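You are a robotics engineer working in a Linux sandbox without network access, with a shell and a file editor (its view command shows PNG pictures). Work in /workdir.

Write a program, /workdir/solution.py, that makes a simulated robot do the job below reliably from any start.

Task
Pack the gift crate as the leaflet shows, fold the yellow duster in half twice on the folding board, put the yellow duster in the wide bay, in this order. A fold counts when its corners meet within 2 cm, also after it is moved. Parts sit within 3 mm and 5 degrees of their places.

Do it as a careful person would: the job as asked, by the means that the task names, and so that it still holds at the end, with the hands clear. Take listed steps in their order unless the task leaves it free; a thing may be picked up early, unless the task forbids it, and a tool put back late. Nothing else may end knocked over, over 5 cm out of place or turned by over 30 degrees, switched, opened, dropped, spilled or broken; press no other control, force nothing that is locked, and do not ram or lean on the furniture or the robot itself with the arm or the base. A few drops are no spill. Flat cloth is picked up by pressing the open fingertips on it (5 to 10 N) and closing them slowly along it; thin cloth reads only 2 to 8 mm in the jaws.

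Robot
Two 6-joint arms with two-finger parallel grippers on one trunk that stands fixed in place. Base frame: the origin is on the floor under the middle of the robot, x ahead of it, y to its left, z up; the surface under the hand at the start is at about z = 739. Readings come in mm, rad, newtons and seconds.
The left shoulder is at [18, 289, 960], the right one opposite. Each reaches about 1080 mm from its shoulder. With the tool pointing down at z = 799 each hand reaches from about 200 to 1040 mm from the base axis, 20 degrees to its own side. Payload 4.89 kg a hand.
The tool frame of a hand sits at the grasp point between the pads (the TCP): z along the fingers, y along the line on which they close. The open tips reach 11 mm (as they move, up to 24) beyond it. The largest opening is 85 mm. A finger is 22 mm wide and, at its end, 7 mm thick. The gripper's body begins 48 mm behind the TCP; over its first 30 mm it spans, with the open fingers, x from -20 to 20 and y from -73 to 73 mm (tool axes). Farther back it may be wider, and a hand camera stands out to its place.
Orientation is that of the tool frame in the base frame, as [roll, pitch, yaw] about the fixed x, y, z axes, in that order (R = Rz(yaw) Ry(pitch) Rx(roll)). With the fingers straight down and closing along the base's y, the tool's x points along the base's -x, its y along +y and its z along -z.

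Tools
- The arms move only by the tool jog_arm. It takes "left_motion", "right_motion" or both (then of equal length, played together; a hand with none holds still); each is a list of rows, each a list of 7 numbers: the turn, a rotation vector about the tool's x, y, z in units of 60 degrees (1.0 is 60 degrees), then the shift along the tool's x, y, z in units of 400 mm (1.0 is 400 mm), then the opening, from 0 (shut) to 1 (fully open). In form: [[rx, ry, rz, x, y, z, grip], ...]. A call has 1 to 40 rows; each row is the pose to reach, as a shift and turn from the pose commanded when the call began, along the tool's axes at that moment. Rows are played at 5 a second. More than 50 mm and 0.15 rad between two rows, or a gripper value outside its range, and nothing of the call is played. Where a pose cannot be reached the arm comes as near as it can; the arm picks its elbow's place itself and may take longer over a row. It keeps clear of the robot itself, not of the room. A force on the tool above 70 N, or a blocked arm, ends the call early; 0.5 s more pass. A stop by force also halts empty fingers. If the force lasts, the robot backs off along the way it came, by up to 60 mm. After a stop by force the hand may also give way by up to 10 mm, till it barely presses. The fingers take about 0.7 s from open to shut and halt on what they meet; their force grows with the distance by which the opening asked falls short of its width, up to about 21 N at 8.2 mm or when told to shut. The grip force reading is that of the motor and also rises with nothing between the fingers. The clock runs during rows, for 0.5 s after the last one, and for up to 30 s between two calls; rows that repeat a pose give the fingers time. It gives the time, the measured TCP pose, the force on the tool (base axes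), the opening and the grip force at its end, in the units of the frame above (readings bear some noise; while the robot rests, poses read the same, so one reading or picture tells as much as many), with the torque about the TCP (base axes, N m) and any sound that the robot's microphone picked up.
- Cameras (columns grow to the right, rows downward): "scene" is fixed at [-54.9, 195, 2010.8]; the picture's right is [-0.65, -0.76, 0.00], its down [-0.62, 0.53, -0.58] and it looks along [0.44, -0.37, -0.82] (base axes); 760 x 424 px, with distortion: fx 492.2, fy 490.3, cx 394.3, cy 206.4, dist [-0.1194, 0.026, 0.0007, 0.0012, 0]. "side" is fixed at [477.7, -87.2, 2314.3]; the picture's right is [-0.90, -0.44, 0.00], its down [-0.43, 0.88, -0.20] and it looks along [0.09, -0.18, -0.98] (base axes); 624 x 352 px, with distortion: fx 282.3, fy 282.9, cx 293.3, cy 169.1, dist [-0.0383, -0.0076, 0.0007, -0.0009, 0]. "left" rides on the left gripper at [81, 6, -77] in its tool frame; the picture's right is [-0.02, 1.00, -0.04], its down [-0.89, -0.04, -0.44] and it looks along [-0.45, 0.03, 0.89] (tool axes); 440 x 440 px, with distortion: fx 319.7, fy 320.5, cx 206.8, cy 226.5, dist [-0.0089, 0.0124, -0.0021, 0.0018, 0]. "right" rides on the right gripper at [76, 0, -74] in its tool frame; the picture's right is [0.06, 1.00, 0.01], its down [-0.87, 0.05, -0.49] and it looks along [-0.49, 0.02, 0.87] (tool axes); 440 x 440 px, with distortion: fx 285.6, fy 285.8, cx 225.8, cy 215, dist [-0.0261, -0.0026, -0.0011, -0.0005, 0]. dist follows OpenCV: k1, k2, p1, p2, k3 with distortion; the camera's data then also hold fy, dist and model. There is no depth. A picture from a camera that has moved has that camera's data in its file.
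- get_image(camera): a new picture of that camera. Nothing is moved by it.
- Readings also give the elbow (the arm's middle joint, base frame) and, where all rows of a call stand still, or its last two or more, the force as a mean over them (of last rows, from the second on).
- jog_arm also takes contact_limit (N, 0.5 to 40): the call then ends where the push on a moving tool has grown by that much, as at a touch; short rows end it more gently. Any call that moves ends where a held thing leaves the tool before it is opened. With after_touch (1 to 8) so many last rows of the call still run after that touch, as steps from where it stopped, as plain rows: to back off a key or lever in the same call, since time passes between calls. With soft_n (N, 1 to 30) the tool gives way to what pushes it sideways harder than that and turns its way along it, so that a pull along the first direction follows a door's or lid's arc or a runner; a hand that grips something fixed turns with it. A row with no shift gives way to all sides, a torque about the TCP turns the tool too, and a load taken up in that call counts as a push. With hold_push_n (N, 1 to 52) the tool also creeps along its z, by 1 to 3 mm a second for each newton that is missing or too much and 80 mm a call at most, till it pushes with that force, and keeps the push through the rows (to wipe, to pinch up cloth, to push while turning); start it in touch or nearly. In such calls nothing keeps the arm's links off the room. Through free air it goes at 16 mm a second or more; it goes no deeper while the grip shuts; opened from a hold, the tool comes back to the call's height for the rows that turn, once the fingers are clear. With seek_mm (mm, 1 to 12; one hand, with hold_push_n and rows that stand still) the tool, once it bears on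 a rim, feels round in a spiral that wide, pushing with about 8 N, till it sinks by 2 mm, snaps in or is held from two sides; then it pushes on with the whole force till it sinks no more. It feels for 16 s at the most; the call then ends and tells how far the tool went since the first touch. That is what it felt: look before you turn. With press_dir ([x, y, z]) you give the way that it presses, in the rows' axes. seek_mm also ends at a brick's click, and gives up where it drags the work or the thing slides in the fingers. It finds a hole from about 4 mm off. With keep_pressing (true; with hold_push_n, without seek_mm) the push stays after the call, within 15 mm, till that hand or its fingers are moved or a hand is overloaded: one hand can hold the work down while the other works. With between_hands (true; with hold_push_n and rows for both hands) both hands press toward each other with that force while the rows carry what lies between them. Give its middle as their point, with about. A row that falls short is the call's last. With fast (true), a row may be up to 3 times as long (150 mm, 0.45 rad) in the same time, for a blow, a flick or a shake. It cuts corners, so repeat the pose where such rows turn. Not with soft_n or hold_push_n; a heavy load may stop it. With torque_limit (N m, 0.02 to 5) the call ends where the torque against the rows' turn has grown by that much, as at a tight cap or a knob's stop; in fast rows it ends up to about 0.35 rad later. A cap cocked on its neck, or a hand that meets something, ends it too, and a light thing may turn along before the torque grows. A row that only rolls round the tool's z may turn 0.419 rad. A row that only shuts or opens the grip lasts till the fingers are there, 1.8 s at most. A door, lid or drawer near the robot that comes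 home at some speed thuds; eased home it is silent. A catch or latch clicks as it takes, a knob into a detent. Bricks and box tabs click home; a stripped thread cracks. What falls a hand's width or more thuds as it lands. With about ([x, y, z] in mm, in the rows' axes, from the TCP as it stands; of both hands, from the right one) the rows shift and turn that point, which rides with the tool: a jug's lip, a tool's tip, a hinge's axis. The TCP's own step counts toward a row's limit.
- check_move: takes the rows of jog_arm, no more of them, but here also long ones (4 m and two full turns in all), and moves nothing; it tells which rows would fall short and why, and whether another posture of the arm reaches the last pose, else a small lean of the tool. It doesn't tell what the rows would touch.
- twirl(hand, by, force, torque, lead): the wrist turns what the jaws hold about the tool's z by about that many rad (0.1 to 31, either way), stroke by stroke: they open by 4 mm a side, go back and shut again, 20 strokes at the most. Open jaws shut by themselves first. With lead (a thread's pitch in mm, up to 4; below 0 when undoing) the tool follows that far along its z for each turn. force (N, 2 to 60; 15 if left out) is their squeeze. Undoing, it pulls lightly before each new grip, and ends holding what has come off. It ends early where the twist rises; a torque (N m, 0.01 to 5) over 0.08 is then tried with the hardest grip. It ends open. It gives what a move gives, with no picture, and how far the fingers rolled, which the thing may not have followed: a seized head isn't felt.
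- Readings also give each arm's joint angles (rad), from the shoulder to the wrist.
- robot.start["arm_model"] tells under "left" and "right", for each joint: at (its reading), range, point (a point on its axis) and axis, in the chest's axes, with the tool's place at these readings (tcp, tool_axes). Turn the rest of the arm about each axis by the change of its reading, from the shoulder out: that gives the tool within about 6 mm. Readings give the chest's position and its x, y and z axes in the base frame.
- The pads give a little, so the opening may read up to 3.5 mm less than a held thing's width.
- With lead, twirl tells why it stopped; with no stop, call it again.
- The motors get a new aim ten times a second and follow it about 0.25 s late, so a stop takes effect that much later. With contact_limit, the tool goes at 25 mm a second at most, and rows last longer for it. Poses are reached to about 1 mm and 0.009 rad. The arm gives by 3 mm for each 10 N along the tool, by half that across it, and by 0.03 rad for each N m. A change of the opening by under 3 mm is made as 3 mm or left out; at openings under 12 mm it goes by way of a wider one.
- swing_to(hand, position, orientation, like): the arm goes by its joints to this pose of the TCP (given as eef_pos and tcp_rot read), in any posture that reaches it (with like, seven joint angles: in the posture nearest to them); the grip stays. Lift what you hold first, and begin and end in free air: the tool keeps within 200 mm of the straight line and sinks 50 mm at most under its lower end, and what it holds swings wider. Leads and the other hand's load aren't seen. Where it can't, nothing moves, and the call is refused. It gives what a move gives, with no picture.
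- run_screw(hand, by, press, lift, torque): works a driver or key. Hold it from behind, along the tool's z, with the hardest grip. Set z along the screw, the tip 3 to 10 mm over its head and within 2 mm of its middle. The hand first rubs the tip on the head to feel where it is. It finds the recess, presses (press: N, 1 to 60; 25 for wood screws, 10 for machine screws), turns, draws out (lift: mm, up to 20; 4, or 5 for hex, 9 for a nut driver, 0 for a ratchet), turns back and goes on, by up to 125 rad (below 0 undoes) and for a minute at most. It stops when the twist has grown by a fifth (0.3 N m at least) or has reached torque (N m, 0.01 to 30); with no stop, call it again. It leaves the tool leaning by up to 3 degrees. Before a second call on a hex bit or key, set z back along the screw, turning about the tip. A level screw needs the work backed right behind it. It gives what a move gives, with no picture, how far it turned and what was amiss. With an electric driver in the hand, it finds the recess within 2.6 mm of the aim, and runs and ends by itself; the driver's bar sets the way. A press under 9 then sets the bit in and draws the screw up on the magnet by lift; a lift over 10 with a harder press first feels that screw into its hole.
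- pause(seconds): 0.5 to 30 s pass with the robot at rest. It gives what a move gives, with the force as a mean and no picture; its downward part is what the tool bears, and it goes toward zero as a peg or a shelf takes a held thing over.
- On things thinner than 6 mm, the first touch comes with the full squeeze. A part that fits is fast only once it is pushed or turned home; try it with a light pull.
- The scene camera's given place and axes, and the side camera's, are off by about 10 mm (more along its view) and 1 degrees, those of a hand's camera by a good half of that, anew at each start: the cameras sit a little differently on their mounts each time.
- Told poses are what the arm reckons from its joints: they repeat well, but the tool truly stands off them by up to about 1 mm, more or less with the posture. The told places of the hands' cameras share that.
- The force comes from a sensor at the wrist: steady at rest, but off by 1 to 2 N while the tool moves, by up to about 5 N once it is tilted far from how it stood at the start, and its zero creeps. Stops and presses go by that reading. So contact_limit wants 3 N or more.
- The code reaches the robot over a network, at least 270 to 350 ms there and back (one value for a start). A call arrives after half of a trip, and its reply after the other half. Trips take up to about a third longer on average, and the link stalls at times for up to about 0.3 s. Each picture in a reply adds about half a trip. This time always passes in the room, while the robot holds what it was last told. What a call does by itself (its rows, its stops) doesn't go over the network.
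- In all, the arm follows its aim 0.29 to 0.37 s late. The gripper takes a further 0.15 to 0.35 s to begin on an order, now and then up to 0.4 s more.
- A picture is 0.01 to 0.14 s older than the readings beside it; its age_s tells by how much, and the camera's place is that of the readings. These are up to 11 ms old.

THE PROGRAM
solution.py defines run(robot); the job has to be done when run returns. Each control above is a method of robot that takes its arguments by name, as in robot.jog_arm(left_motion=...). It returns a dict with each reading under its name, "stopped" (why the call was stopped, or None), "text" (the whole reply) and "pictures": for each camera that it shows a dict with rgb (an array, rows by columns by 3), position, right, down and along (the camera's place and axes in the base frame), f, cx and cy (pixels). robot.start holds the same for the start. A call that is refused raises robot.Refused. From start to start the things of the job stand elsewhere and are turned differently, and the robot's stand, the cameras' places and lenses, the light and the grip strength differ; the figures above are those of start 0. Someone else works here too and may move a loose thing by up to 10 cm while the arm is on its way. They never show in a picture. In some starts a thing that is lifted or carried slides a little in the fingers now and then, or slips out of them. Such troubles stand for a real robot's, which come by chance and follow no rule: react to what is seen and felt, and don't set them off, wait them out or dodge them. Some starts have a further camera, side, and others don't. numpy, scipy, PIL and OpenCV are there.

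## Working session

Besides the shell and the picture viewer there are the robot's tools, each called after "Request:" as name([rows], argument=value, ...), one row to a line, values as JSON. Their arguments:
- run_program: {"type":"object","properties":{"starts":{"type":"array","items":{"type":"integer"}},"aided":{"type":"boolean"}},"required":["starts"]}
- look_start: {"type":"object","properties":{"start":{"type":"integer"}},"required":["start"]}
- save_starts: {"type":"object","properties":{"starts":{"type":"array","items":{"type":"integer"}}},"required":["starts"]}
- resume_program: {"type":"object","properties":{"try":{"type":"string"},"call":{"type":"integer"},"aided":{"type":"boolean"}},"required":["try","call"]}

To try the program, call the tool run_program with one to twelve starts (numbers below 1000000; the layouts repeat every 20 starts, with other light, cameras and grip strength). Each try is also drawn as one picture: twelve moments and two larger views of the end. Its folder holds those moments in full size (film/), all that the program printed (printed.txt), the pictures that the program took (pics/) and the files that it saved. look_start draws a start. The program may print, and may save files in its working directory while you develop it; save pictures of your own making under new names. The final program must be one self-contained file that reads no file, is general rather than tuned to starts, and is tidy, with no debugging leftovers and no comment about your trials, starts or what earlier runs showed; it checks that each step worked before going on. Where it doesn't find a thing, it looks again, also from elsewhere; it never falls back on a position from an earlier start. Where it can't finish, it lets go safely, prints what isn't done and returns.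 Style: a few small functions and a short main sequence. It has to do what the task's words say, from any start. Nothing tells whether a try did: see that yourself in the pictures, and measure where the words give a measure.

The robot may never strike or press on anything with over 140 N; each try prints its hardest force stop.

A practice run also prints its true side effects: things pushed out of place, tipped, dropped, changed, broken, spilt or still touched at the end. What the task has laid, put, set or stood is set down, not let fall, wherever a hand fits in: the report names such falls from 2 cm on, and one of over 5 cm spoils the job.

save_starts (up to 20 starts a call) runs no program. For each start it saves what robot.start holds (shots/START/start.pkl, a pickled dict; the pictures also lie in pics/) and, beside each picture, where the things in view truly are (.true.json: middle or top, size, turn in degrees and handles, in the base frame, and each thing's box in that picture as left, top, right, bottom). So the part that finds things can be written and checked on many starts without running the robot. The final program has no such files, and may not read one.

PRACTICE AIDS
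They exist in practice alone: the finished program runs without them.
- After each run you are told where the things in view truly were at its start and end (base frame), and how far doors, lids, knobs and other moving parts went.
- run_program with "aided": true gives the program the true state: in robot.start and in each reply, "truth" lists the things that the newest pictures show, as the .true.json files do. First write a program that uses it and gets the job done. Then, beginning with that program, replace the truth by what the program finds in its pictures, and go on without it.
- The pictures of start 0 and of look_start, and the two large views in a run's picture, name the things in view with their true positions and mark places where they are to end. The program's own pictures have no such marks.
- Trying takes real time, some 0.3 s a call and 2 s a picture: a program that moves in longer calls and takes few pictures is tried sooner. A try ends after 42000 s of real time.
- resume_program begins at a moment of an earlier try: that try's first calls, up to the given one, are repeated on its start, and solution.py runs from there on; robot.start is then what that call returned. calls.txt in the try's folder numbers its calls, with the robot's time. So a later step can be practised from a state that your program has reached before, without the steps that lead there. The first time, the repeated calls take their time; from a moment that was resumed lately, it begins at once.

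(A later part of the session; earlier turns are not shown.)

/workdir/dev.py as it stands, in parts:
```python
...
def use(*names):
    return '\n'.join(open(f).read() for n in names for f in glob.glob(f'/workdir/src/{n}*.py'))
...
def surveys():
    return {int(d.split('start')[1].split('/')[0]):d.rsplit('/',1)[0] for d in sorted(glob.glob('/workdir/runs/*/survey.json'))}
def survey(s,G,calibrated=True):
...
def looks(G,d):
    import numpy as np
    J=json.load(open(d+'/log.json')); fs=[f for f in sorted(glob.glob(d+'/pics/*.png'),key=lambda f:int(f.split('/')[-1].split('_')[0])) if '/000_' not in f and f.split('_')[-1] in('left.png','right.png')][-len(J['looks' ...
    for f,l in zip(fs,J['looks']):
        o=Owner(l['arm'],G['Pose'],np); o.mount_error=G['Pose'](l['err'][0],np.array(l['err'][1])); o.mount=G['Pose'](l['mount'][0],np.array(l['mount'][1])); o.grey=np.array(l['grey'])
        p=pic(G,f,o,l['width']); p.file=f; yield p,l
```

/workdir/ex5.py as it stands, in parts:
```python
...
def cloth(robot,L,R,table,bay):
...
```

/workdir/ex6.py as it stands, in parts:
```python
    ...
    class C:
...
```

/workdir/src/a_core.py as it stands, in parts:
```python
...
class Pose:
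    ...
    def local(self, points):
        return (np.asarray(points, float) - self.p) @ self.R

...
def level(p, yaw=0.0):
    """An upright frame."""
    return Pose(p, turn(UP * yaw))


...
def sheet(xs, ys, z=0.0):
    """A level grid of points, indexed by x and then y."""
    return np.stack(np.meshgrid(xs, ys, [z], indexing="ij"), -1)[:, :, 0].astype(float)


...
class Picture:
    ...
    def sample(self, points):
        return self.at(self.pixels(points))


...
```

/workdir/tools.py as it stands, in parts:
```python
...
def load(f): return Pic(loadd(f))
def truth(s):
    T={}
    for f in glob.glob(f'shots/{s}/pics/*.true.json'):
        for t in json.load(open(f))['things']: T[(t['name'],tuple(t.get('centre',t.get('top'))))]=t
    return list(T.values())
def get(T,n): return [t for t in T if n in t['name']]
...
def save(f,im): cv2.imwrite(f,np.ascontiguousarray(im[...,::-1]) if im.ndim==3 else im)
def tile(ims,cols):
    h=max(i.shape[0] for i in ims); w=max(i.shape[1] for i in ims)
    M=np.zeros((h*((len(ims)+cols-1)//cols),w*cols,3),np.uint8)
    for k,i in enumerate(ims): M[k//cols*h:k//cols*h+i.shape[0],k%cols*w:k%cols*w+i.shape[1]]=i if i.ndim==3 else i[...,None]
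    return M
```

```bash
cd /workdir && cat src/g_clothsee.py src/h_cloth.py debug.py ex6.py dev.py t_cloth.py
```

```text
# ---------------------------------------------------------------- seeing the duster

class Cloth:
    """The duster's outline from above, in table axes, with its four likeliest corners."""

    def __init__(self, picture, table, hidden=()):
        points = sheet(np.arange(-260, 260), np.arange(-260, 300), BOARD_TOP + 3)
        tone, clear = picture.sample(table(points))
        red, blue = np.moveaxis(chroma(cv2.GaussianBlur(tone, (0, 0), 1) - picture.owner.grey), -1, 0)
        yellow = clear & (red > 0.02) & (blue < -0.25)
        for box in hidden:
            yellow &= ~box.hides(table(points), picture.pose.p)
        labels, count = ndimage.label(ndimage.binary_opening(yellow, iterations=2))
        on_board = np.abs(points[..., :2]).max(-1) < BOARD_HALF
        sizes = ndimage.sum(on_board, labels, np.arange(1, count + 1))
        if not count or sizes.max() < 3000:
            raise Failed("the duster is not to be seen on the folding board")
        self.mask = ndimage.binary_fill_holes(labels == 1 + sizes.argmax())
        trace = max(cv2.findContours(np.uint8(self.mask), cv2.RETR_EXTERNAL, cv2.CHAIN_APPROX_NONE)[0], key=len)
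        trace = ndimage.gaussian_filter1d(points[trace[:, 0, 1], trace[:, 0, 0], :2], 2, axis=0, mode="wrap")
        run = np.r_[0, np.cumsum(np.linalg.norm(np.diff(trace, axis=0), axis=1))]
        self.outline = np.column_stack([np.interp(np.arange(run[-1]), run, c) for c in trace.T])
        self.area = self.mask.sum()
        self.middle = points[self.mask, :2].mean(0)
        self.corners = self.outline[self.corner_indices()]

    def corner_indices(self):
        """The four tips of the outline that are sharpest and span the most, anticlockwise."""
        bend = 0
        for span in (15, 30):
            back = self.outline - np.roll(self.outline, span, 0)
            ahead = np.roll(self.outline, -span, 0) - self.outline
            bend = bend + np.arctan2(cross(back, ahead), (back * ahead).sum(1)) / 2
        tips = np.flatnonzero(bend == ndimage.maximum_filter1d(bend, 41, mode="wrap"))

        def merit(four):
            q = self.outline[list(four)]
            return cross(q[2] - q[0], q[3] - q[1]) / 2 / self.area + 0.5 * np.minimum(bend[list(four)], 1.4).sum()

        return list(max(itertools.combinations(tips, 4), key=merit))


def cross(a, b):
    return a[..., 0] * b[..., 1] - a[..., 1] * b[..., 0]


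# ---------------------------------------------------------------- spreading and folding the duster

DUSTER = 270.0
SPREAD = rectangle(DUSTER / 2, DUSTER / 2, 0)[:, :2] + [-12, -12]  # where its corners go, in table axes
FAR_LEFT, NEAR_LEFT, NEAR_RIGHT, FAR_RIGHT = range(4)
BITE = 24.0
VARIANT = {"f1": 0, "f2": 0, "carry": 0}


def see_duster(bench):
    bench.park(bench.right)
    return Cloth(bench.view(bench.left, [0, 0, 0], 400, 0, 0), bench.table, [bench.crate.bulk()])


def fingertips(bench, place, height, yaw, pitch=0.0):
    """The pose with the shut fingertips this high over a place on the board; angles in degrees, in table axes."""
    pose = bench.table @ tool([*place, BOARD_TOP + height], yaw * DEG, pitch * DEG)
    return pose + -pose.R @ [np.clip(pitch / 2, -8, 8), 0, tip_reach(0)]


def lean_to_reach(bench, arm, place, height, yaw, least=0):
    """Like fingertips, with the hand leaning away from its camera as far as it must to get there."""
    for pitch in range(least, -51, -2):
        pose = fingertips(bench, place, height, yaw, pitch)
        if arm.reaches(pose) and arm.reaches(pose + UP * max(0, 60 - height)):
            return pose
    raise Failed(f"the duster lies out of the {arm.name} hand's reach")


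def pinch(grips, bite=BITE):
    """Press the open fingertips on the cloth and shut them along it. Tells whether each hand got some."""
    move({arm: [pose + 40 * UP, pose + 8 * UP] for arm, pose in grips.items()}, bite, 30)
    play({arm: [arm.aim] * 13 for arm in grips}, np.r_[[bite] * 6, np.linspace(bite, 0, 6)[1:], 0, 0], hold_push_n=6)
    move({arm: [arm.aim + 12 * UP] for arm in grips}, step=6)
    for arm in grips:
        arm.aim = arm.pose
    return all(arm.width > 0.4 for arm in grips)


def let_go(outward):
    """Open the hands and brush the pinched corners flat on the way out."""
    move({arm: [arm.aim] * 3 + [arm.aim + (way * along + UP * up) for along, up in ((12, 1), (24, 4), (30, 50))]
          for arm, way in outward.items()}, 22, 15)


def named_corners(cloth):
    square = SPREAD - SPREAD.mean(0)
    return min((np.roll(cloth.corners, k, 0) for k in range(4)), key=lambda q: ((q - q.mean(0) - square) ** 2).sum())


def pull_corner(bench, cloth, which):
    """Drag a corner of the heap out to its place."""
    arm, tip = bench.left, named_corners(cloth)[which]
    near = cloth.outline[np.linalg.norm(cloth.outline - tip, axis=1) < 35]
    inward = unit(unit(near.mean(0) - tip) + 0.5 * unit(cloth.middle - tip))
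    out = unit(SPREAD[which] - SPREAD.mean(0))
    yaw = wrap(bearing(inward) / DEG + 110, 180) - 20
    end_yaw = yaw + np.clip(wrap(bearing(-out) - bearing(inward)) / DEG, -40, 40)
    grip, goal = fingertips(bench, tip + 18 * inward, 0, yaw), SPREAD[which] - 18 * out
    bench.travel(arm, grip + 70 * UP, 34, 70)
    if pinch({arm: grip}, 34):
        arm.move(grip + 50 * UP, fingertips(bench, goal - 25 * out, 40, end_yaw), fingertips(bench, goal, 5, end_yaw), step=25)
    let_go({arm: 0.4 * bench.table.R[:, :2] @ out})


def take_corners(bench, grips):
    """Pinch the duster with both hands."""
    for arm, pose in grips.items():
        arm.aim = arm.pose
        way = bench.route(arm, arm.pose, pose + 60 * UP, 115 if arm is bench.right else 60)
        if way is None or arm.move(*way, opening=BITE, step=BRISK + 0.01):
            raise Failed(f"the {arm.name} hand does not get to the duster")
    return pinch(grips)


def far_grips(bench, cloth):
    corners = named_corners(cloth)
    across = unit(corners[FAR_LEFT] - corners[FAR_RIGHT])
    along = np.array([across[1], -across[0]])
    a, b = ((12, 22), (20, 14))[VARIANT["f1"]]
    places = {bench.left: corners[FAR_LEFT] - a * along - b * across, bench.right: corners[FAR_RIGHT] - a * along + b * across}
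    yaws = {bench.left: (0, -90)[VARIANT["f1"]], bench.right: (195, -112)[VARIANT["f1"]]}
    return places, yaws, a, b


def shake_out(bench, cloth):
    """Lift the duster by its far corners so that it hangs out, and lay it down flat toward the robot."""
    places, yaws, a, b = far_grips(bench, cloth)

    def hands(x, height, half):
        return {arm: lean_to_reach(bench, arm, [x, SPREAD[:, 1].mean() + arm.side * half], height, yaws[arm]) for arm in places}

    def through(*stages, **options):
        return move({arm: [hands(*stage)[arm] for stage in stages] for arm in places}, **options)

    if take_corners(bench, {arm: lean_to_reach(bench, arm, places[arm], 0, yaws[arm]) for arm in places}):
        half = min(np.linalg.norm(places[bench.left] - places[bench.right]) / 2 - 14, 100)
        through((60, 150, half), (60, 300, half), step=30)
        through((60, 300, DUSTER / 2), step=4, contact_limit=3)
        half = np.linalg.norm(bench.left.pose([0, 0, 24]) - bench.right.pose([-8, 0, 24])) / 2 - 4
        note("stretch", half, bench.left.width, bench.right.width, bench.left.force, bench.right.force)
        far, near = SPREAD[FAR_LEFT, 0], SPREAD[NEAR_LEFT, 0]
        through((far + 15, 280, half), (near + 70, 65, half), (near + a + 4, 5, half), step=20)
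    let_go({arm: bench.table.R @ [-0.7, 0.4 * arm.side, 0] for arm in places})


def fold(bench, starts, ends, yaws, leans):
    """Carry two corners over in an arc and lay them on the corners opposite."""
    if take_corners(bench, {arm: lean_to_reach(bench, arm, starts[arm], 0, yaws[arm], leans[arm]) for arm in starts}):
        paths = {}
        for arm, start in starts.items():
            way = ends[arm] - start
            paths[arm] = [lean_to_reach(bench, arm, start + way * (t + (1 - np.cos(np.pi * t)) / 2) / 2,
                                        0.38 * np.linalg.norm(way) * np.sin(np.pi * t) + 7 * t, yaws[arm], leans[arm])
                          for t in np.linspace(0, 1, 21)[1:]]
        note("fold", move(paths), [(arm.width, bench.table.local(arm.pose([0, 0, 24])).round()) for arm in starts])
    let_go({arm: 0.7 * bench.table.R[:, :2] @ unit(ends[arm] - starts[arm]) for arm in starts})


def fold_duster(bench):
    left, right = bench.arms
    cloth = see_duster(bench)
    waiting = [0, 1, 2, 3]
    while waiting:
        gaps = np.linalg.norm(named_corners(cloth) - SPREAD, axis=1)
        which = max(waiting, key=lambda k: gaps[k])
        waiting.remove(which)
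        if gaps[which] > 55:
            pull_corner(bench, cloth, which)
            cloth = see_duster(bench)
    for _ in range(2):
        shake_out(bench, cloth)
        cloth = see_duster(bench)
    starts, yaws, a, b = far_grips(bench, cloth)
    q = named_corners(cloth)
    fold(bench, starts, {left: q[NEAR_LEFT] + [a, -b - 8], right: q[NEAR_RIGHT] + [a, b + 8]}, yaws, {left: 0, right: 0})
    q = named_corners(see_duster(bench))
    a, b = 12, 20
    fold(bench, {left: q[FAR_LEFT] + [-b, -a], right: q[NEAR_LEFT] + [b, -a]},
         {left: q[FAR_RIGHT] + [-b - 3, a], right: q[NEAR_RIGHT] + [b + 3, a]}, {left: -90, right: -105}, {left: 20, right: -20})
    cloth = see_duster(bench)
    q = named_corners(cloth)
    bay = bench.table.inverse() @ bench.crate.bay()
    if VARIANT["carry"]:
        out, yaw, reach = unit(np.array([-1.0, -1])), 45, 70
        place = q[NEAR_RIGHT] - 26 * out
    else:
        out, yaw, reach = np.array([0.0, -1]), 0, 42
        place = (q[NEAR_RIGHT] + q[FAR_RIGHT]) / 2 - 24 * out
    grip = fingertips(bench, place, 0, yaw)
    bench.travel(left, grip + 70 * UP, 36, 70)
    pinch({left: grip}, 36)
    turned = yaw + bay.yaw / DEG
    way = bay.R[:2, :2] @ out
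    left.move(fingertips(bench, place - 50 * out, 90, yaw), fingertips(bench, place - 90 * out, 240, yaw),
              fingertips(bench, bay.p[:2] - way * (reach + 15), 240, turned), step=25)
    left.look()
    left.move(*[fingertips(bench, bay.p[:2] + way * along, height, turned)
                for along, height in ((-reach - 15, 2 * reach + 15), (reach * 0.4, reach * 0.75), (reach, 10))], step=15)
    let_go({left: np.zeros(3)})
    bench.view(left, bay.p, 300, 0, 0)

# ---- development hooks
import json as _json, sys as _sys
np.set_printoptions(precision=2,suppress=True,linewidth=200)
LOG={'looks':[],'notes':[]}; STATE={}
def note(*a):
    b=STATE.get('bench'); t=max(x.reply['t'] for x in b.arms) if b else 0
    open('notes.txt','a').write(f'{t:.0f} '+' '.join(str(x) for x in a).replace('array','').replace('np.float64','')+'\n')
def _look(self):
    r=self.robot.get_image(camera=self.name); f=_sys._getframe(1); names=[]
    while f and len(names)<5: names.append(f.f_code.co_name); f=f.f_back
    b=STATE.get('bench')
    LOG['looks'].append({'arm':self.name,'width':self.width,'by':names,'tag':STATE.get('tag'),'truth':r.get('truth'),'t':self.reply['t'],
        'err':[self.mount_error.p.tolist(),self.mount_error.R.tolist()],'grey':list(map(float,self.grey)),'mount':[self.mount.p.tolist(),self.mount.R.tolist()],
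        'table':[*b.table.p,b.table.yaw] if b and b.table else None})
    _json.dump(LOG,open('log.json','w'))
    return Picture(r['pictures'][self.name],self)
Arm.look=_look
_init=Bench.__init__
def _i(self,robot): _init(self,robot); STATE['bench']=self
Bench.__init__=_i
_play=play
def play(paths,opening=None,**o):
    s=_play(paths,opening,**o)
    for a,p in paths.items():
        e=a.pose.p-p[-1].p
        if (s and 'changed by' not in s) or (not s and np.linalg.norm(e)>4 and 'hold_push_n' not in o): note('!!',a.name,s,e,_sys._getframe(2).f_code.co_name,_sys._getframe(3).f_code.co_name)
    t=next(iter(paths)).reply['text']
    for l in t.split('\n'):
        if 'sound' in l or 'heard' in l or 'short' in l[:60]: note('>>',l[:160])
    return s
def true(name):
    for l in LOG['looks'][::-1]:
        T=[t for t in l['truth'] or [] if name in t['name']]
        if T: return T

def run(robot):
    b=Bench(robot); L,R=b.arms; pics=find_table(b); b.park(R); own={}
    for arm in b.arms:
        STATE['tag']='cal'; own[arm]=circle_crate(b,arm); pics+=own[arm]
        STATE['tag']='leaf'; pics+=b.views(arm,[300,-440,95],[(260,-arm.side*20,45)])
        STATE['tag']='rack'; pics+=b.views(arm,RACK_AREA,[(260,0,35),(260,-arm.side*45,20),(300,0,5)])
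        if arm is L: b.park(L)
    STATE['tag']='goods'; pics+=b.views(R,GOODS_AREA,[(350,0,0),(350,60,20),(350,-60,20),(350,0,25)])+b.views(R,[130,-610,35],[(350,-30,35),(350,0,45)])
    truth={t['name']+str(t.get('centre') if 'duster' not in t['name'] else ''):t for l in LOG['looks'] for t in l['truth']}
    calibrate(b.arms,pics); b.table=fit_board(pics[:9],b.table)[0]; L.grey=table_grey(own[L],b.table)
    truth.setdefault('folding boardNone',{'name':'folding board','top':list(b.table.p+5*UP),'yaw':b.table.yaw/DEG-90})
    _json.dump({'log':[l['tag'] or 'board' for l in LOG['looks']],'truth':list(truth.values())},open('survey.json','w'))
    STATE['tag']='cloth'; c=true('crate')[0]; y=(c['yaw']+90)*DEG; s=c['size'][0]/176; F=level([*c['centre'][:2],b.table.p[2]],y)
    class C:
        bulk=lambda _:Box(F,[-158*s,-95*s,0],[158*s,95*s,50*s]); bay=lambda _:F@Pose([-56*s,0,5.5*s])
    b.crate=C(); k=int(abs(robot.start['left_eef_pos'][0])*10); VARIANT.update(f1=k%2,carry=k//2%2); note(VARIANT)
    fold_duster(b)
import glob,json,pickle,sys,time
from tools import loadd,save,tile,get,grid
def use(*names):
    return '\n'.join(open(f).read() for n in names for f in glob.glob(f'/workdir/src/{n}*.py'))
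class Owner:
    def __init__(s,name,Pose,np): s.name=name; s.mount_error=Pose(np.zeros(3))
def surveys():
    return {int(d.split('start')[1].split('/')[0]):d.rsplit('/',1)[0] for d in sorted(glob.glob('/workdir/runs/*/survey.json'))}
def survey(s,G,calibrated=True):
    import numpy as np,os
    d=surveys()[s]; J=json.load(open(d+'/survey.json'))
    class Rb: start=pickle.load(open(f'/workdir/shots/{s}/start.pkl','rb'))
    arms={n:G['Arm'](Rb,n) for n in('left','right')}
    fs=[f for f in sorted(glob.glob(d+'/pics/*.png')) if '/000_' not in f]; pics=[]
    for f,tag in zip(fs,J['log']):
        n=f.split('_')[-1][:-4]; p=pic(G,f,arms[n]); p.tag=tag; p.arm=n; p.file=f; pics.append(p)
    c=f'/workdir/cal/{s}.pkl'
    if calibrated and os.path.exists(c):
        for n,(p,R) in pickle.load(open(c,'rb')).items(): arms[n].mount_error=G['Pose'](p,R)
    T=J['truth']; b=get(T,'folding')[0]
    return arms,pics,T,G['level'](np.add(b['top'],[0,0,-5]),np.radians(b['yaw']+90))
def pic(G,f,arm,width=85):
    d=loadd(f); arm.width=width; arm.pose=G['Picture'](d).told@arm.mount.inverse()
    return G['Picture'](d,arm)
def draw(p,segs,sc=2,col=(0,255,255),im=None):
    import cv2,numpy as np
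    if im is None:
        im=cv2.resize(p.rgb,None,fx=sc,fy=sc,interpolation=cv2.INTER_CUBIC)
        cv2.drawContours(im,cv2.findContours(cv2.resize(p.clear,None,fx=sc,fy=sc).astype('u1'),1,1)[0],-1,(255,0,255),1)
    if len(segs):
        for a,b in ((p.pixels(np.array(segs))+.5)*sc-.5): cv2.line(im,tuple((a*16).astype(int)),tuple((b*16).astype(int)),col,1,cv2.LINE_AA,4)
    return im
def clothim(G,p,table,c=None,marks=(),half=200,txt=''):
    import cv2,numpy as np
    t,ok=p.sample(table(G['sheet'](np.arange(half,-half,-1),np.arange(half,-half,-1),8))); im=np.exp(t)-12; im=np.uint8(np.clip(im*235/np.percentile(im[...,0],98),0,255))
    f=lambda q:(int(half-q[1]),int(half-q[0]))
    if c is not None:
        cv2.polylines(im,[np.array([f(q) for q in c.outline])],True,(0,255,255))
        for q in c.corners: cv2.circle(im,f(q),6,(0,0,255),2)
    for k,q in enumerate(marks): cv2.circle(im,f(q),3,(255,0,0),-1); cv2.putText(im,str(k),(f(q)[0]+5,f(q)[1]),0,.5,(255,0,0))
    cv2.putText(im,txt,(2,16),0,.6,(255,255,255),2)
    return im
def looks(G,d):
    import numpy as np
    J=json.load(open(d+'/log.json')); fs=[f for f in sorted(glob.glob(d+'/pics/*.png'),key=lambda f:int(f.split('/')[-1].split('_')[0])) if '/000_' not in f and f.split('_')[-1] in('left.png','right.png')][-len(J['looks']):]
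    for f,l in zip(fs,J['looks']):
        o=Owner(l['arm'],G['Pose'],np); o.mount_error=G['Pose'](l['err'][0],np.array(l['err'][1])); o.mount=G['Pose'](l['mount'][0],np.array(l['mount'][1])); o.grey=np.array(l['grey'])
        p=pic(G,f,o,l['width']); p.file=f; yield p,l
from dev import *
exec(use('a_','b_','c_','g_'))
rows=[]; sc=float(sys.argv[1]); last=int(sys.argv[2])
for d in sys.argv[3:]:
    s=d.split('start')[1]; ims=[]
    for p,l in looks(globals(),d):
        if not any('duster' in n for n in l['by']): continue
        table=level(l['table'][:3],l['table'][3]); T=get(l['truth'] or [],'duster'); C=table.local(T[0]['own_corners']) if T else np.zeros((0,3)); op=T[0]['lies_open'] if T else ''
        if l['width']<50: ims.append(p.rgb[::-1,::-1][20:420,20:420])
        elif 'see_duster' not in l['by']: o=np.array([-60,-285,0]); ims.append(cv2.resize(clothim(globals(),p,table@Pose(o),None,C-o,140,txt=f'bay {op}'),(400,400)))
        else:
            try: c=Cloth(p,table,[Box(table,[-300,-500,0],[300,-175,50])])
            except Failed: c=None
            ims.append(clothim(globals(),p,table,c,C,txt=f'{s} t{l["t"]:.0f} {op} {c.area//100 if c else 0}'))
    rows+=ims[-last:]
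save('v/a.png',cv2.resize(tile(rows,min(len(rows),int(1600/400/sc))),None,fx=sc,fy=sc,interpolation=cv2.INTER_AREA))
```

```bash
cd /workdir && ls runs/008_start12 runs/008_start12/film; cat runs/008_start12/notes.txt; tail -45 runs/008_start12/calls.txt | cut -c1-150; python3 - <<'E'
from dev import *
from tools import truth
exec(use('a_'))
for s in range(20):
    T=truth(s); b=get(T,'folding')[0]; t=level(np.add(b['top'],[0,0,-5]),np.radians(b['yaw']+90))
    d=get(T,'duster')[0]; c=get(T,'crate')
    R=t.local([60,-420,960]); L=t.local([60,420,960])
    print(s,'R',R[:2].round(),'L',L[:2].round(),[int(np.hypot(*(R[:2]-q))) for q in([100,-140],[-150,-140],[-150,0],[-150,110])],[int(np.hypot(*(L[:2]-q))) for q in([130,-140],[130,130],[-60,-330])],'crate',t.local(c[0]['centre'])[:2].round() if c else None, round(c[0]['size'][0]/176,2) if c else None)
print(d)
E
```

```text
runs/008_start12:
calls.txt
film
film.png
log.json
notes.txt
pics
printed.txt
solution.py
survey.json

runs/008_start12/film:
00_0s.png
01_18s.png
02_34s.png
03_51s.png
04_67s.png
05_84s.png
06_117s.png
07_143s.png
08_175s.png
09_209s.png
10_259s.png
11_304s.png
84 {'f1': 0, 'f2': 0, 'carry': 0}
167 !! right None [ 0.1 -1.1 -4.8] pinch take_corners
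187 !! right None [ 4.05 -1.12  1.68] pinch take_corners
199 !! right None [-0.2 -0.1 -5.8] pinch take_corners
238 !! right None [1.9 1.  3.6] move park
249 !! right None [ 2.44 -2.12 -5.62] move take_corners
252 !! right None [ 2.94 -2.52 -5.22] pinch take_corners
260 !! right None [ 0.4  0.  -4.9] pinch take_corners
265 fold None [(1.6, ([ 120., -155.,   14.])), (1.6, ([ -86., -160.,   16.]))]
88 174.6 s jog_arm
89 176.6 s jog_arm
90 176.9 s get_image
91 180.0 s jog_arm
92 182.9 s jog_arm
93 185.1 s jog_arm
94 186.6 s jog_arm
95 197.6 s jog_arm
96 199.0 s jog_arm
97 202.3 s jog_arm
98 205.1 s jog_arm
99 207.1 s jog_arm
100 209.1 s jog_arm
101 209.4 s get_image
102 212.5 s jog_arm
103 215.4 s jog_arm
104 217.5 s jog_arm
105 219.0 s jog_arm
106 227.8 s jog_arm
107 229.2 s jog_arm
108 232.6 s jog_arm
109 236.2 s jog_arm
110 238.2 s jog_arm
111 240.3 s jog_arm
112 240.7 s get_image
113 244.3 s jog_arm
114 249.2 s jog_arm
115 251.9 s jog_arm
116 258.6 s jog_arm
117 260.1 s jog_arm
118 265.1 s jog_arm
119 270.2 s jog_arm
120 273.6 s jog_arm
121 276.2 s jog_arm
122 276.5 s get_image
123 279.8 s jog_arm
124 281.4 s jog_arm
125 286.3 s jog_arm
126 287.7 s jog_arm
127 292.3 s jog_arm
128 292.7 s get_image
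129 297.9 s jog_arm
130 301.1 s jog_arm
131 302.8 s jog_arm
132 303.2 s get_image
0 R [-549. -728.] L [-637.  107.] [875, 710, 830, 928] [805, 767, 723] crate [ -18. -288.] 1.0
1 R [-555. -657.] L [-643.  179.] [834, 656, 771, 867] [836, 774, 773] crate [  -6. -273.] 1.05
2 R [-602. -822.] L [-413.   -3.] [978, 817, 937, 1035] [560, 559, 481] crate [   0. -275.] 0.97
3 R [-517. -776.] L [-429.   59.] [886, 734, 858, 959] [593, 563, 536] crate [ -11. -270.] 0.95
4 R [-483. -714.] L [-556.  123.] [817, 663, 787, 888] [734, 685, 671] crate [ -15. -291.] 1.03
5 R [-646. -785.] L [-500.   43.] [986, 813, 928, 1023] [656, 636, 576] crate [ -19. -271.] 1.06
6 R [-492. -677.] L [-608.  155.] [798, 636, 758, 857] [795, 738, 732] crate [  -8. -307.] 1.1
7 R [-510. -688.] L [-685.  134.] [820, 655, 776, 875] [859, 814, 777] crate [ -14. -268.] 1.03
8 R [-663. -757.] L [-460.   58.] [981, 802, 914, 1007] [621, 594, 556] crate [   1. -280.] 1.1
9 R [-701. -744.] L [-497.   71.] [1002, 817, 925, 1015] [662, 630, 593] crate [  -1. -260.] 1.0Traceback (most recent call last):
  File "<stdin>", line 5, in <module>
IndexError: list index out of range
```

```bash
cd /workdir && python3 - <<'E'
from dev import *
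from tools import truth
exec(use('a_'))
for s in range(10,20):
    T=truth(s)
    if not get(T,'folding'): T=json.load(open(surveys()[s]+'/survey.json'))['truth']
    b=get(T,'folding')[0]; t=level(np.add(b['top'],[0,0,-5]),np.radians(b['yaw']+90))
    d=get(T,'duster')[0]; c=get(T,'crate')
    R=t.local([60,-420,960]); L=t.local([60,420,960])
    print(s,'R',R[:2].round(),'L',L[:2].round(),[int(np.hypot(*(R[:2]-q))) for q in([100,-140],[-150,-140],[-150,0],[-150,110])],[int(np.hypot(*(L[:2]-q))) for q in([130,-140],[130,130],[-60,-330])],'crate',t.local(c[0]['centre'])[:2].round() if c else None, round(c[0]['size'][0]/176,2) if c else None)
print(d)
J=json.load(open('runs/008_start12/log.json'))
for l in J['looks'][-9:]:
    t=level(l['table'][:3],l['table'][3]); d=get(l['truth'],'duster')
    if d: print(round(l['t']),t.local(d[0]['own_corners']).round().tolist(),{k:v for k,v in d[0].items() if k in('size','lies_open')})
E
grep -n "1[0-9][0-9]\.[0-9] s get_image" runs/008_start12/calls.txt; cat runs/008_start12/printed.txt
```

```text
10 R [-404. -785.] L [-536.   45.] [818, 693, 825, 930] [690, 671, 605] crate [ -18. -284.] 1.08
11 R [-400. -662.] L [-589.  156.] [723, 578, 707, 811] [777, 719, 718] crate [   2. -270.] 1.08
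12 R [-634. -796.] L [-517.   36.] [984, 814, 931, 1026] [670, 653, 585] crate [ -23. -292.] 1.02
13 R [-724. -809.] L [-535.    9.] [1061, 881, 991, 1083] [681, 675, 583] crate [ -29. -294.] 1.03
14 R [-621. -785.] L [-533.   50.] [967, 798, 915, 1011] [689, 667, 606] crate [ -10. -297.] 1.06
15 R [-519. -685.] L [-592.  152.] [824, 658, 778, 876] [779, 722, 718] crate [ -18. -287.] 1.04
16 R [-448. -638.] L [-550.  195.] [740, 580, 704, 805] [758, 683, 718] crate [ -28. -299.] 1.03
17 R [-568. -633.] L [-612.  206.] [829, 645, 758, 851] [818, 745, 769] crate [ -24. -305.] 0.99
18 R [-652. -712.] L [-478.  110.] [945, 761, 871, 963] [656, 607, 606] crate [   6. -285.] 1.1
19 R [-607. -671.] L [-622.  169.] [884, 700, 811, 904] [813, 753, 751] crate [ -26. -281.] 1.02
{'name': 'yellow duster', 'centre': [656.0, 215.0, 751.0], 'corners': [[744.0, 229.0, 745.0], [744.0, 301.0, 750.0], [555.0, 273.0, 736.0], [564.0, 123.0, 736.0]], 'top_z': 785.0, 'own_corners': [[744.0, 301.0, 750.0], [744.0, 229.0, 745.0], [563.0, 155.0, 736.0], [555.0, 273.0, 736.0]], 'lies_open': 0.35, 'box': [148, 77, 292, 247]}
99 [[43.0, 39.0, 23.0], [56.0, -30.0, 18.0], [-145.0, -103.0, 6.0], [-14.0, 23.0, 17.0]] {'lies_open': 0.29}
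120 [[51.0, 63.0, 6.0], [48.0, -39.0, 17.0], [-196.0, -101.0, 6.0], [-145.0, 137.0, 24.0]] {'lies_open': 0.6}
139 [[116.0, 86.0, 6.0], [120.0, -153.0, 6.0], [-135.0, -169.0, 11.0], [-127.0, 81.0, 28.0]] {'lies_open': 0.91}
177 [[126.0, 81.0, 6.0], [123.0, -166.0, 5.0], [-127.0, -174.0, 9.0], [-121.0, 75.0, 28.0]] {'lies_open': 0.93}
209 [[130.0, 74.0, 6.0], [129.0, -175.0, 1.0], [-123.0, -182.0, 6.0], [-113.0, 68.0, 28.0]] {'lies_open': 0.92}
240 [[140.0, 64.0, 6.0], [135.0, -186.0, 3.0], [-116.0, -187.0, 5.0], [-108.0, 60.0, 28.0]] {'lies_open': 0.93}
276 [[136.0, -138.0, 11.0], [136.0, -187.0, 7.0], [-118.0, -186.0, 3.0], [-109.0, -152.0, 12.0]] {'lies_open': 0.39}
292 [[-77.0, -197.0, 178.0], [51.0, -199.0, 14.0], [-154.0, -169.0, 6.0], [-99.0, -190.0, 180.0]] {'lies_open': 0.18}
303 [[28.0, -271.0, 8.0], [48.0, -197.0, 1.0], [-139.0, -121.0, 6.0], [-122.0, -246.0, 24.0]] {'lies_open': 0.42}
71:71 119.8 s get_image
79:79 139.4 s get_image
90:90 176.9 s get_image
```

View /workdir/runs/008_start12/film.png

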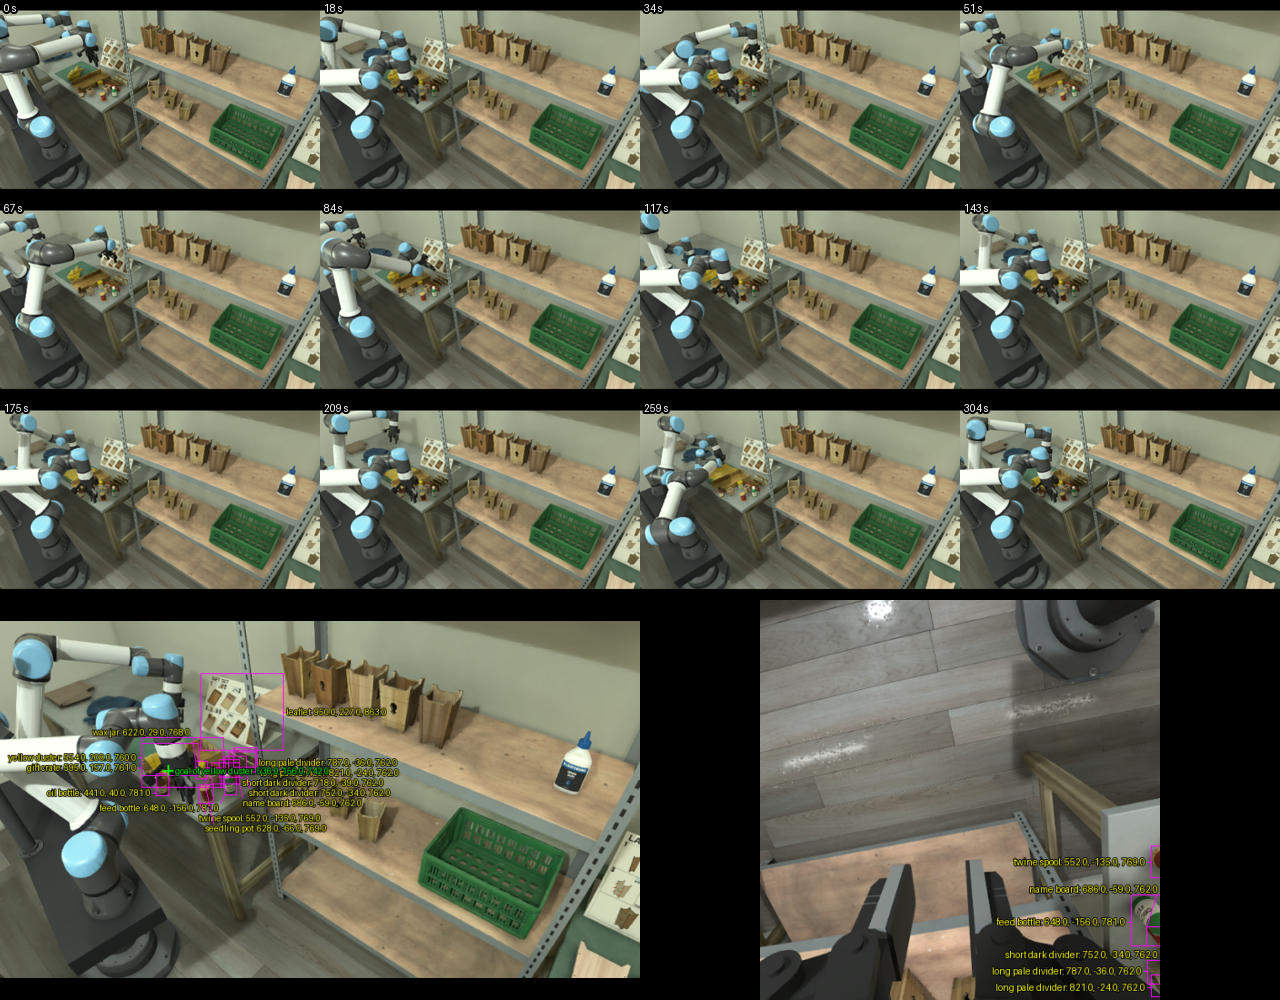

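```bash
cd /workdir
cat > /tmp/z.py <<'E'
from dev import *
exec(use('a_','b_','c_','g_'))
ims=[]
for d,ts in (('runs/008_start12',[139]),('runs/008_start13',[164]),('runs/008_start14',[171])):
    for p,l in looks(globals(),d):
        if round(l['t']) in ts:
            table=level(l['table'][:3],l['table'][3]); T=get(l['truth'] or [],'duster'); C=table.local(T[0]['own_corners'])
            t,ok=p.sample(table(sheet(np.arange(180,-180,-.68),np.arange(160,-200,-.68),8))); im=np.exp(t)-12
            g=im[...,:2].mean(-1); g=np.clip(128+(g/cv2.GaussianBlur(g,(0,0),12)-1)*700,0,255).astype('u1'); g=np.dstack([g]*3).copy()
            for q in C: cv2.circle(g,(int((160-q[1])/.68),int((180-q[0])/.68)),3,(255,0,0),-1)
            ims.append(g); print(C.round().tolist())
save('v/a.png',tile(ims,3))
E
PYTHONPATH=. python3 /tmp/z.py
```

```text
Traceback (most recent call last):
  File "/tmp/z.py", line 1, in <module>
    from dev import *
  File "/workdir/dev.py", line 2, in <module>
    from tools import loadd,save,tile,get,grid
  File "/workdir/tools.py", line 1, in <module>
    import json,glob,pickle,numpy as np,cv2
ModuleNotFoundError: No module named 'cv2'
```

View /workdir/v/a.png

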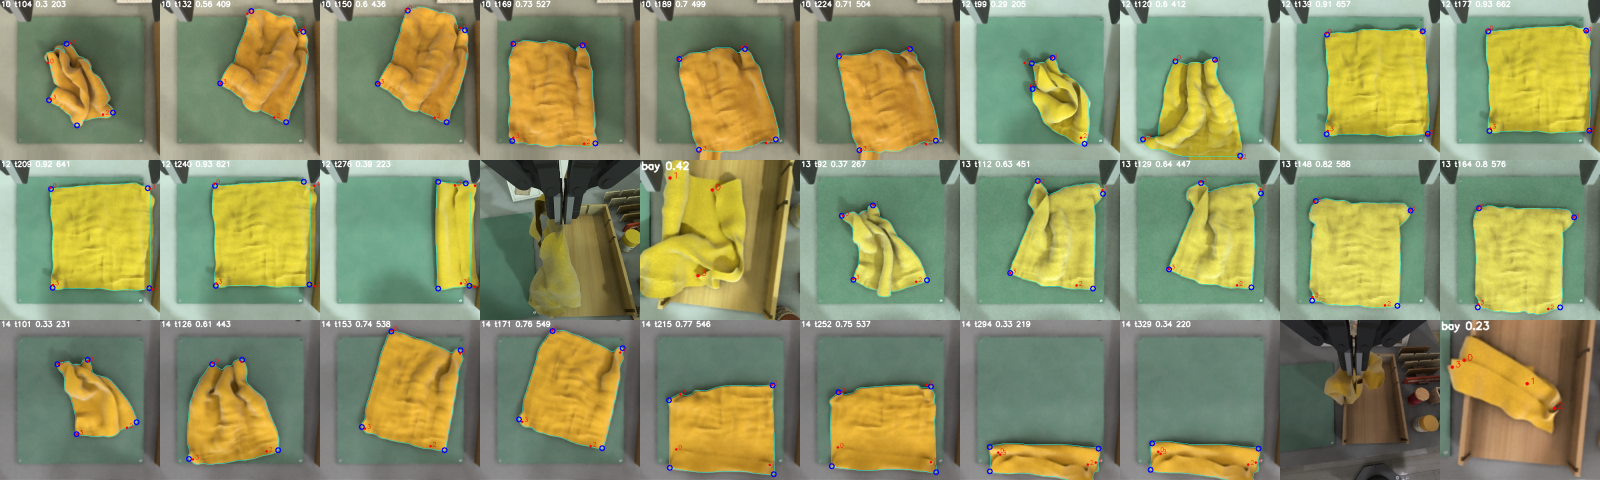

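```bash
cd /workdir && python3 - < /tmp/z.py
```

```text
[[116.0, 86.0, 6.0], [120.0, -153.0, 6.0], [-135.0, -169.0, 11.0], [-127.0, 81.0, 28.0]]
[[80.0, 105.0, 6.0], [56.0, -134.0, 6.0], [-172.0, -70.0, 5.0], [-160.0, 104.0, 6.0]]
[[174.0, 20.0, 1.0], [118.0, -151.0, 6.0], [-116.0, -77.0, 6.0], [-54.0, 95.0, 6.0]]
```

View /workdir/v/a.png

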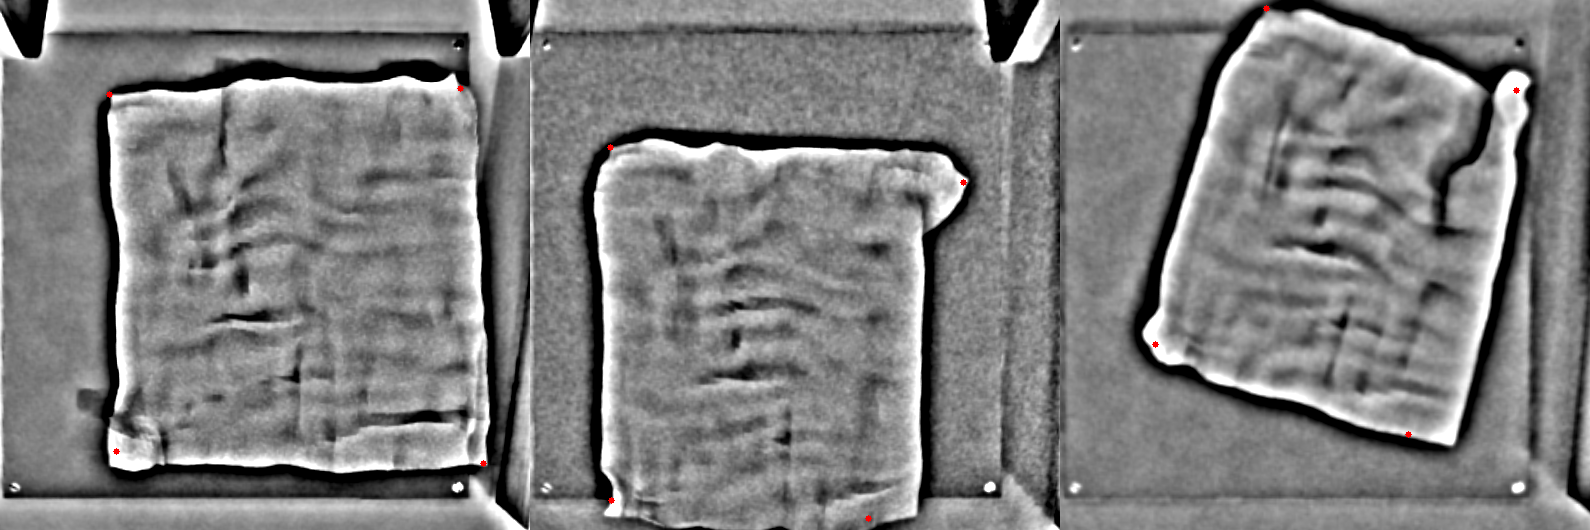

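```bash
cd /workdir && cat t_cal.py && (python3 t_cal.py 3 4 5 6 7 8 > /tmp/c1.txt 2>&1 & python3 t_cal.py 10 11 12 13 14 > /tmp/c2.txt 2>&1; wait; cat /tmp/c1.txt /tmp/c2.txt | cut -c1-200 | tail -30)
```

```text
from dev import *
exec(use('a_','b_'))
for s in map(int,sys.argv[1:]):
    arms,pics,T,table=survey(s,globals(),False); A=list(arms.values())
    def show(tag,g): print(s,tag,len(g),(g<1).sum(),round(np.median(g),2),*[np.r_[a.mount.R@a.mount_error.p,turn_vector(a.mount_error.R)/DEG] for a in A])
    def reset():
        for a in A: a.mount_error=Pose(np.zeros(3))
    for tag,sub in (('cal ',[p for p in pics if p.tag in('cal','crate')]),('even',pics[::2]),('odd ',pics[1::2]),('all ',pics)):
        reset(); t=time.time(); show(tag,calibrate(A,sub))
    print(time.time()-t)
    pickle.dump({a.name:(a.mount_error.p,a.mount_error.R) for a in A},open(f'cal/{s}.pkl','wb'))
    reset()
    for a in A: g=calibrate([a],[p for p in pics if p.owner is a])
    show('solo',g)
10 cal  4857 3093 0.49 [-0.13 -3.   -1.12 -0.36 -0.46  0.52] [ 1.82 -1.16 -0.27 -0.37 -0.21 -0.19]
10 even 3529 2320 0.41 [-0.58 -2.83 -1.09 -0.37 -0.46  0.46] [ 2.22 -0.84 -0.51 -0.42 -0.26 -0.25]
10 odd  3594 2402 0.42 [-0.84 -3.08 -2.24 -0.22 -0.45  0.44] [ 1.63 -0.72 -1.46 -0.31 -0.23 -0.23]
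10 all  14799 9810 0.44 [-0.59 -2.93 -1.34 -0.33 -0.46  0.45] [ 2.11 -0.78 -0.8  -0.39 -0.24 -0.23]
14.996413230895996
10 solo 5660 3876 0.38 [-0.01 -2.65 -0.23 -0.38 -0.47  0.44] [ 1.84 -0.95 -1.3  -0.37 -0.24 -0.21]
11 cal  3923 2298 0.66 [-3.75 -1.46  1.44 -0.28 -0.08  0.01] [ 2.8   6.51 -2.03 -0.1   0.13 -0.13]
11 even 3355 2178 0.49 [-3.45 -2.09 -0.87 -0.27  0.   -0.08] [ 4.14  5.96 -4.1  -0.17  0.26 -0.22]
11 odd  2227 1493 0.41 [-2.85 -1.53 -1.01 -0.23 -0.06 -0.05] [ 3.63  6.56 -4.78  0.02  0.14 -0.29]
11 all  11858 7605 0.51 [-3.29 -1.87 -1.16 -0.23 -0.03 -0.04] [ 3.79  5.85 -4.52 -0.08  0.24 -0.24]
12.310352563858032
11 solo 4017 2345 0.66 [-3.62 -2.09 -1.78 -0.21 -0.01 -0.01] [ 4.08  5.9  -3.95 -0.11  0.26 -0.27]
12 cal  3623 2121 0.62 [ 1.8  -2.73 -0.35  0.29  0.49 -0.36] [-6.43  8.18  0.61  0.43  0.1   0.22]
12 even 2545 1649 0.43 [ 3.54 -2.43 -2.77  0.21  0.37 -0.1 ] [-6.11  8.02 -2.21  0.41  0.04  0.48]
12 odd  2525 1639 0.48 [ 3.21 -2.61 -2.52  0.24  0.41 -0.2 ] [-6.33  8.   -2.49  0.53  0.05  0.38]
12 all  10916 7064 0.49 [ 3.83 -2.26 -2.7   0.18  0.36 -0.12] [-6.09  7.88 -2.28  0.45  0.06  0.44]
13.276617288589478
12 solo 4989 3392 0.43 [ 3.58 -2.54 -3.29  0.17  0.38 -0.09] [-5.52  8.14 -1.66  0.44  0.04  0.42]
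13 cal  3402 2062 0.59 [-4.23 -6.93  8.14  0.07  0.23  0.61] [ 1.26  0.54 -7.85 -0.12 -0.31  0.18]
13 even 3308 2287 0.37 [-3.49 -7.26  6.01  0.04  0.18  0.83] [ 1.15  0.68 -9.94 -0.11 -0.4   0.42]
13 odd  2773 1826 0.45 [-3.86 -6.75  5.44  0.12  0.17  0.74] [  1.14   0.35 -10.71  -0.11  -0.33   0.38]
13 all  12726 8745 0.42 [-3.7  -6.66  5.61  0.09  0.14  0.76] [  1.09   0.67 -10.56  -0.1   -0.37   0.37]
12.941357135772705
13 solo 4209 3085 0.37 [-3.66 -7.12  5.93  0.09  0.2   0.78] [  0.86   1.15 -10.93  -0.07  -0.4    0.37]
14 cal  4944 3110 0.61 [ 0.51 -3.56 -5.28  0.28  0.34 -0.08] [ 6.57 -1.11 -1.24 -0.9  -0.69 -0.67]
14 even 3670 2556 0.46 [ 1.87 -4.41 -5.41  0.19  0.5  -0.3 ] [ 6.16 -0.81 -1.95 -0.77 -0.71 -0.8 ]
14 odd  3754 2355 0.64 [ 1.68 -3.85 -5.76  0.16  0.46 -0.42] [ 5.17 -1.3  -2.93 -0.68 -0.53 -0.82]
14 all  16303 10803 0.55 [ 1.7  -3.71 -5.68  0.17  0.43 -0.36] [ 5.71 -0.79 -2.47 -0.74 -0.67 -0.82]
14.922191858291626
14 solo 5158 3510 0.53 [ 1.05 -3.15 -6.52  0.21  0.4  -0.42] [ 5.95 -0.96 -2.3  -0.69 -0.71 -0.77]
```

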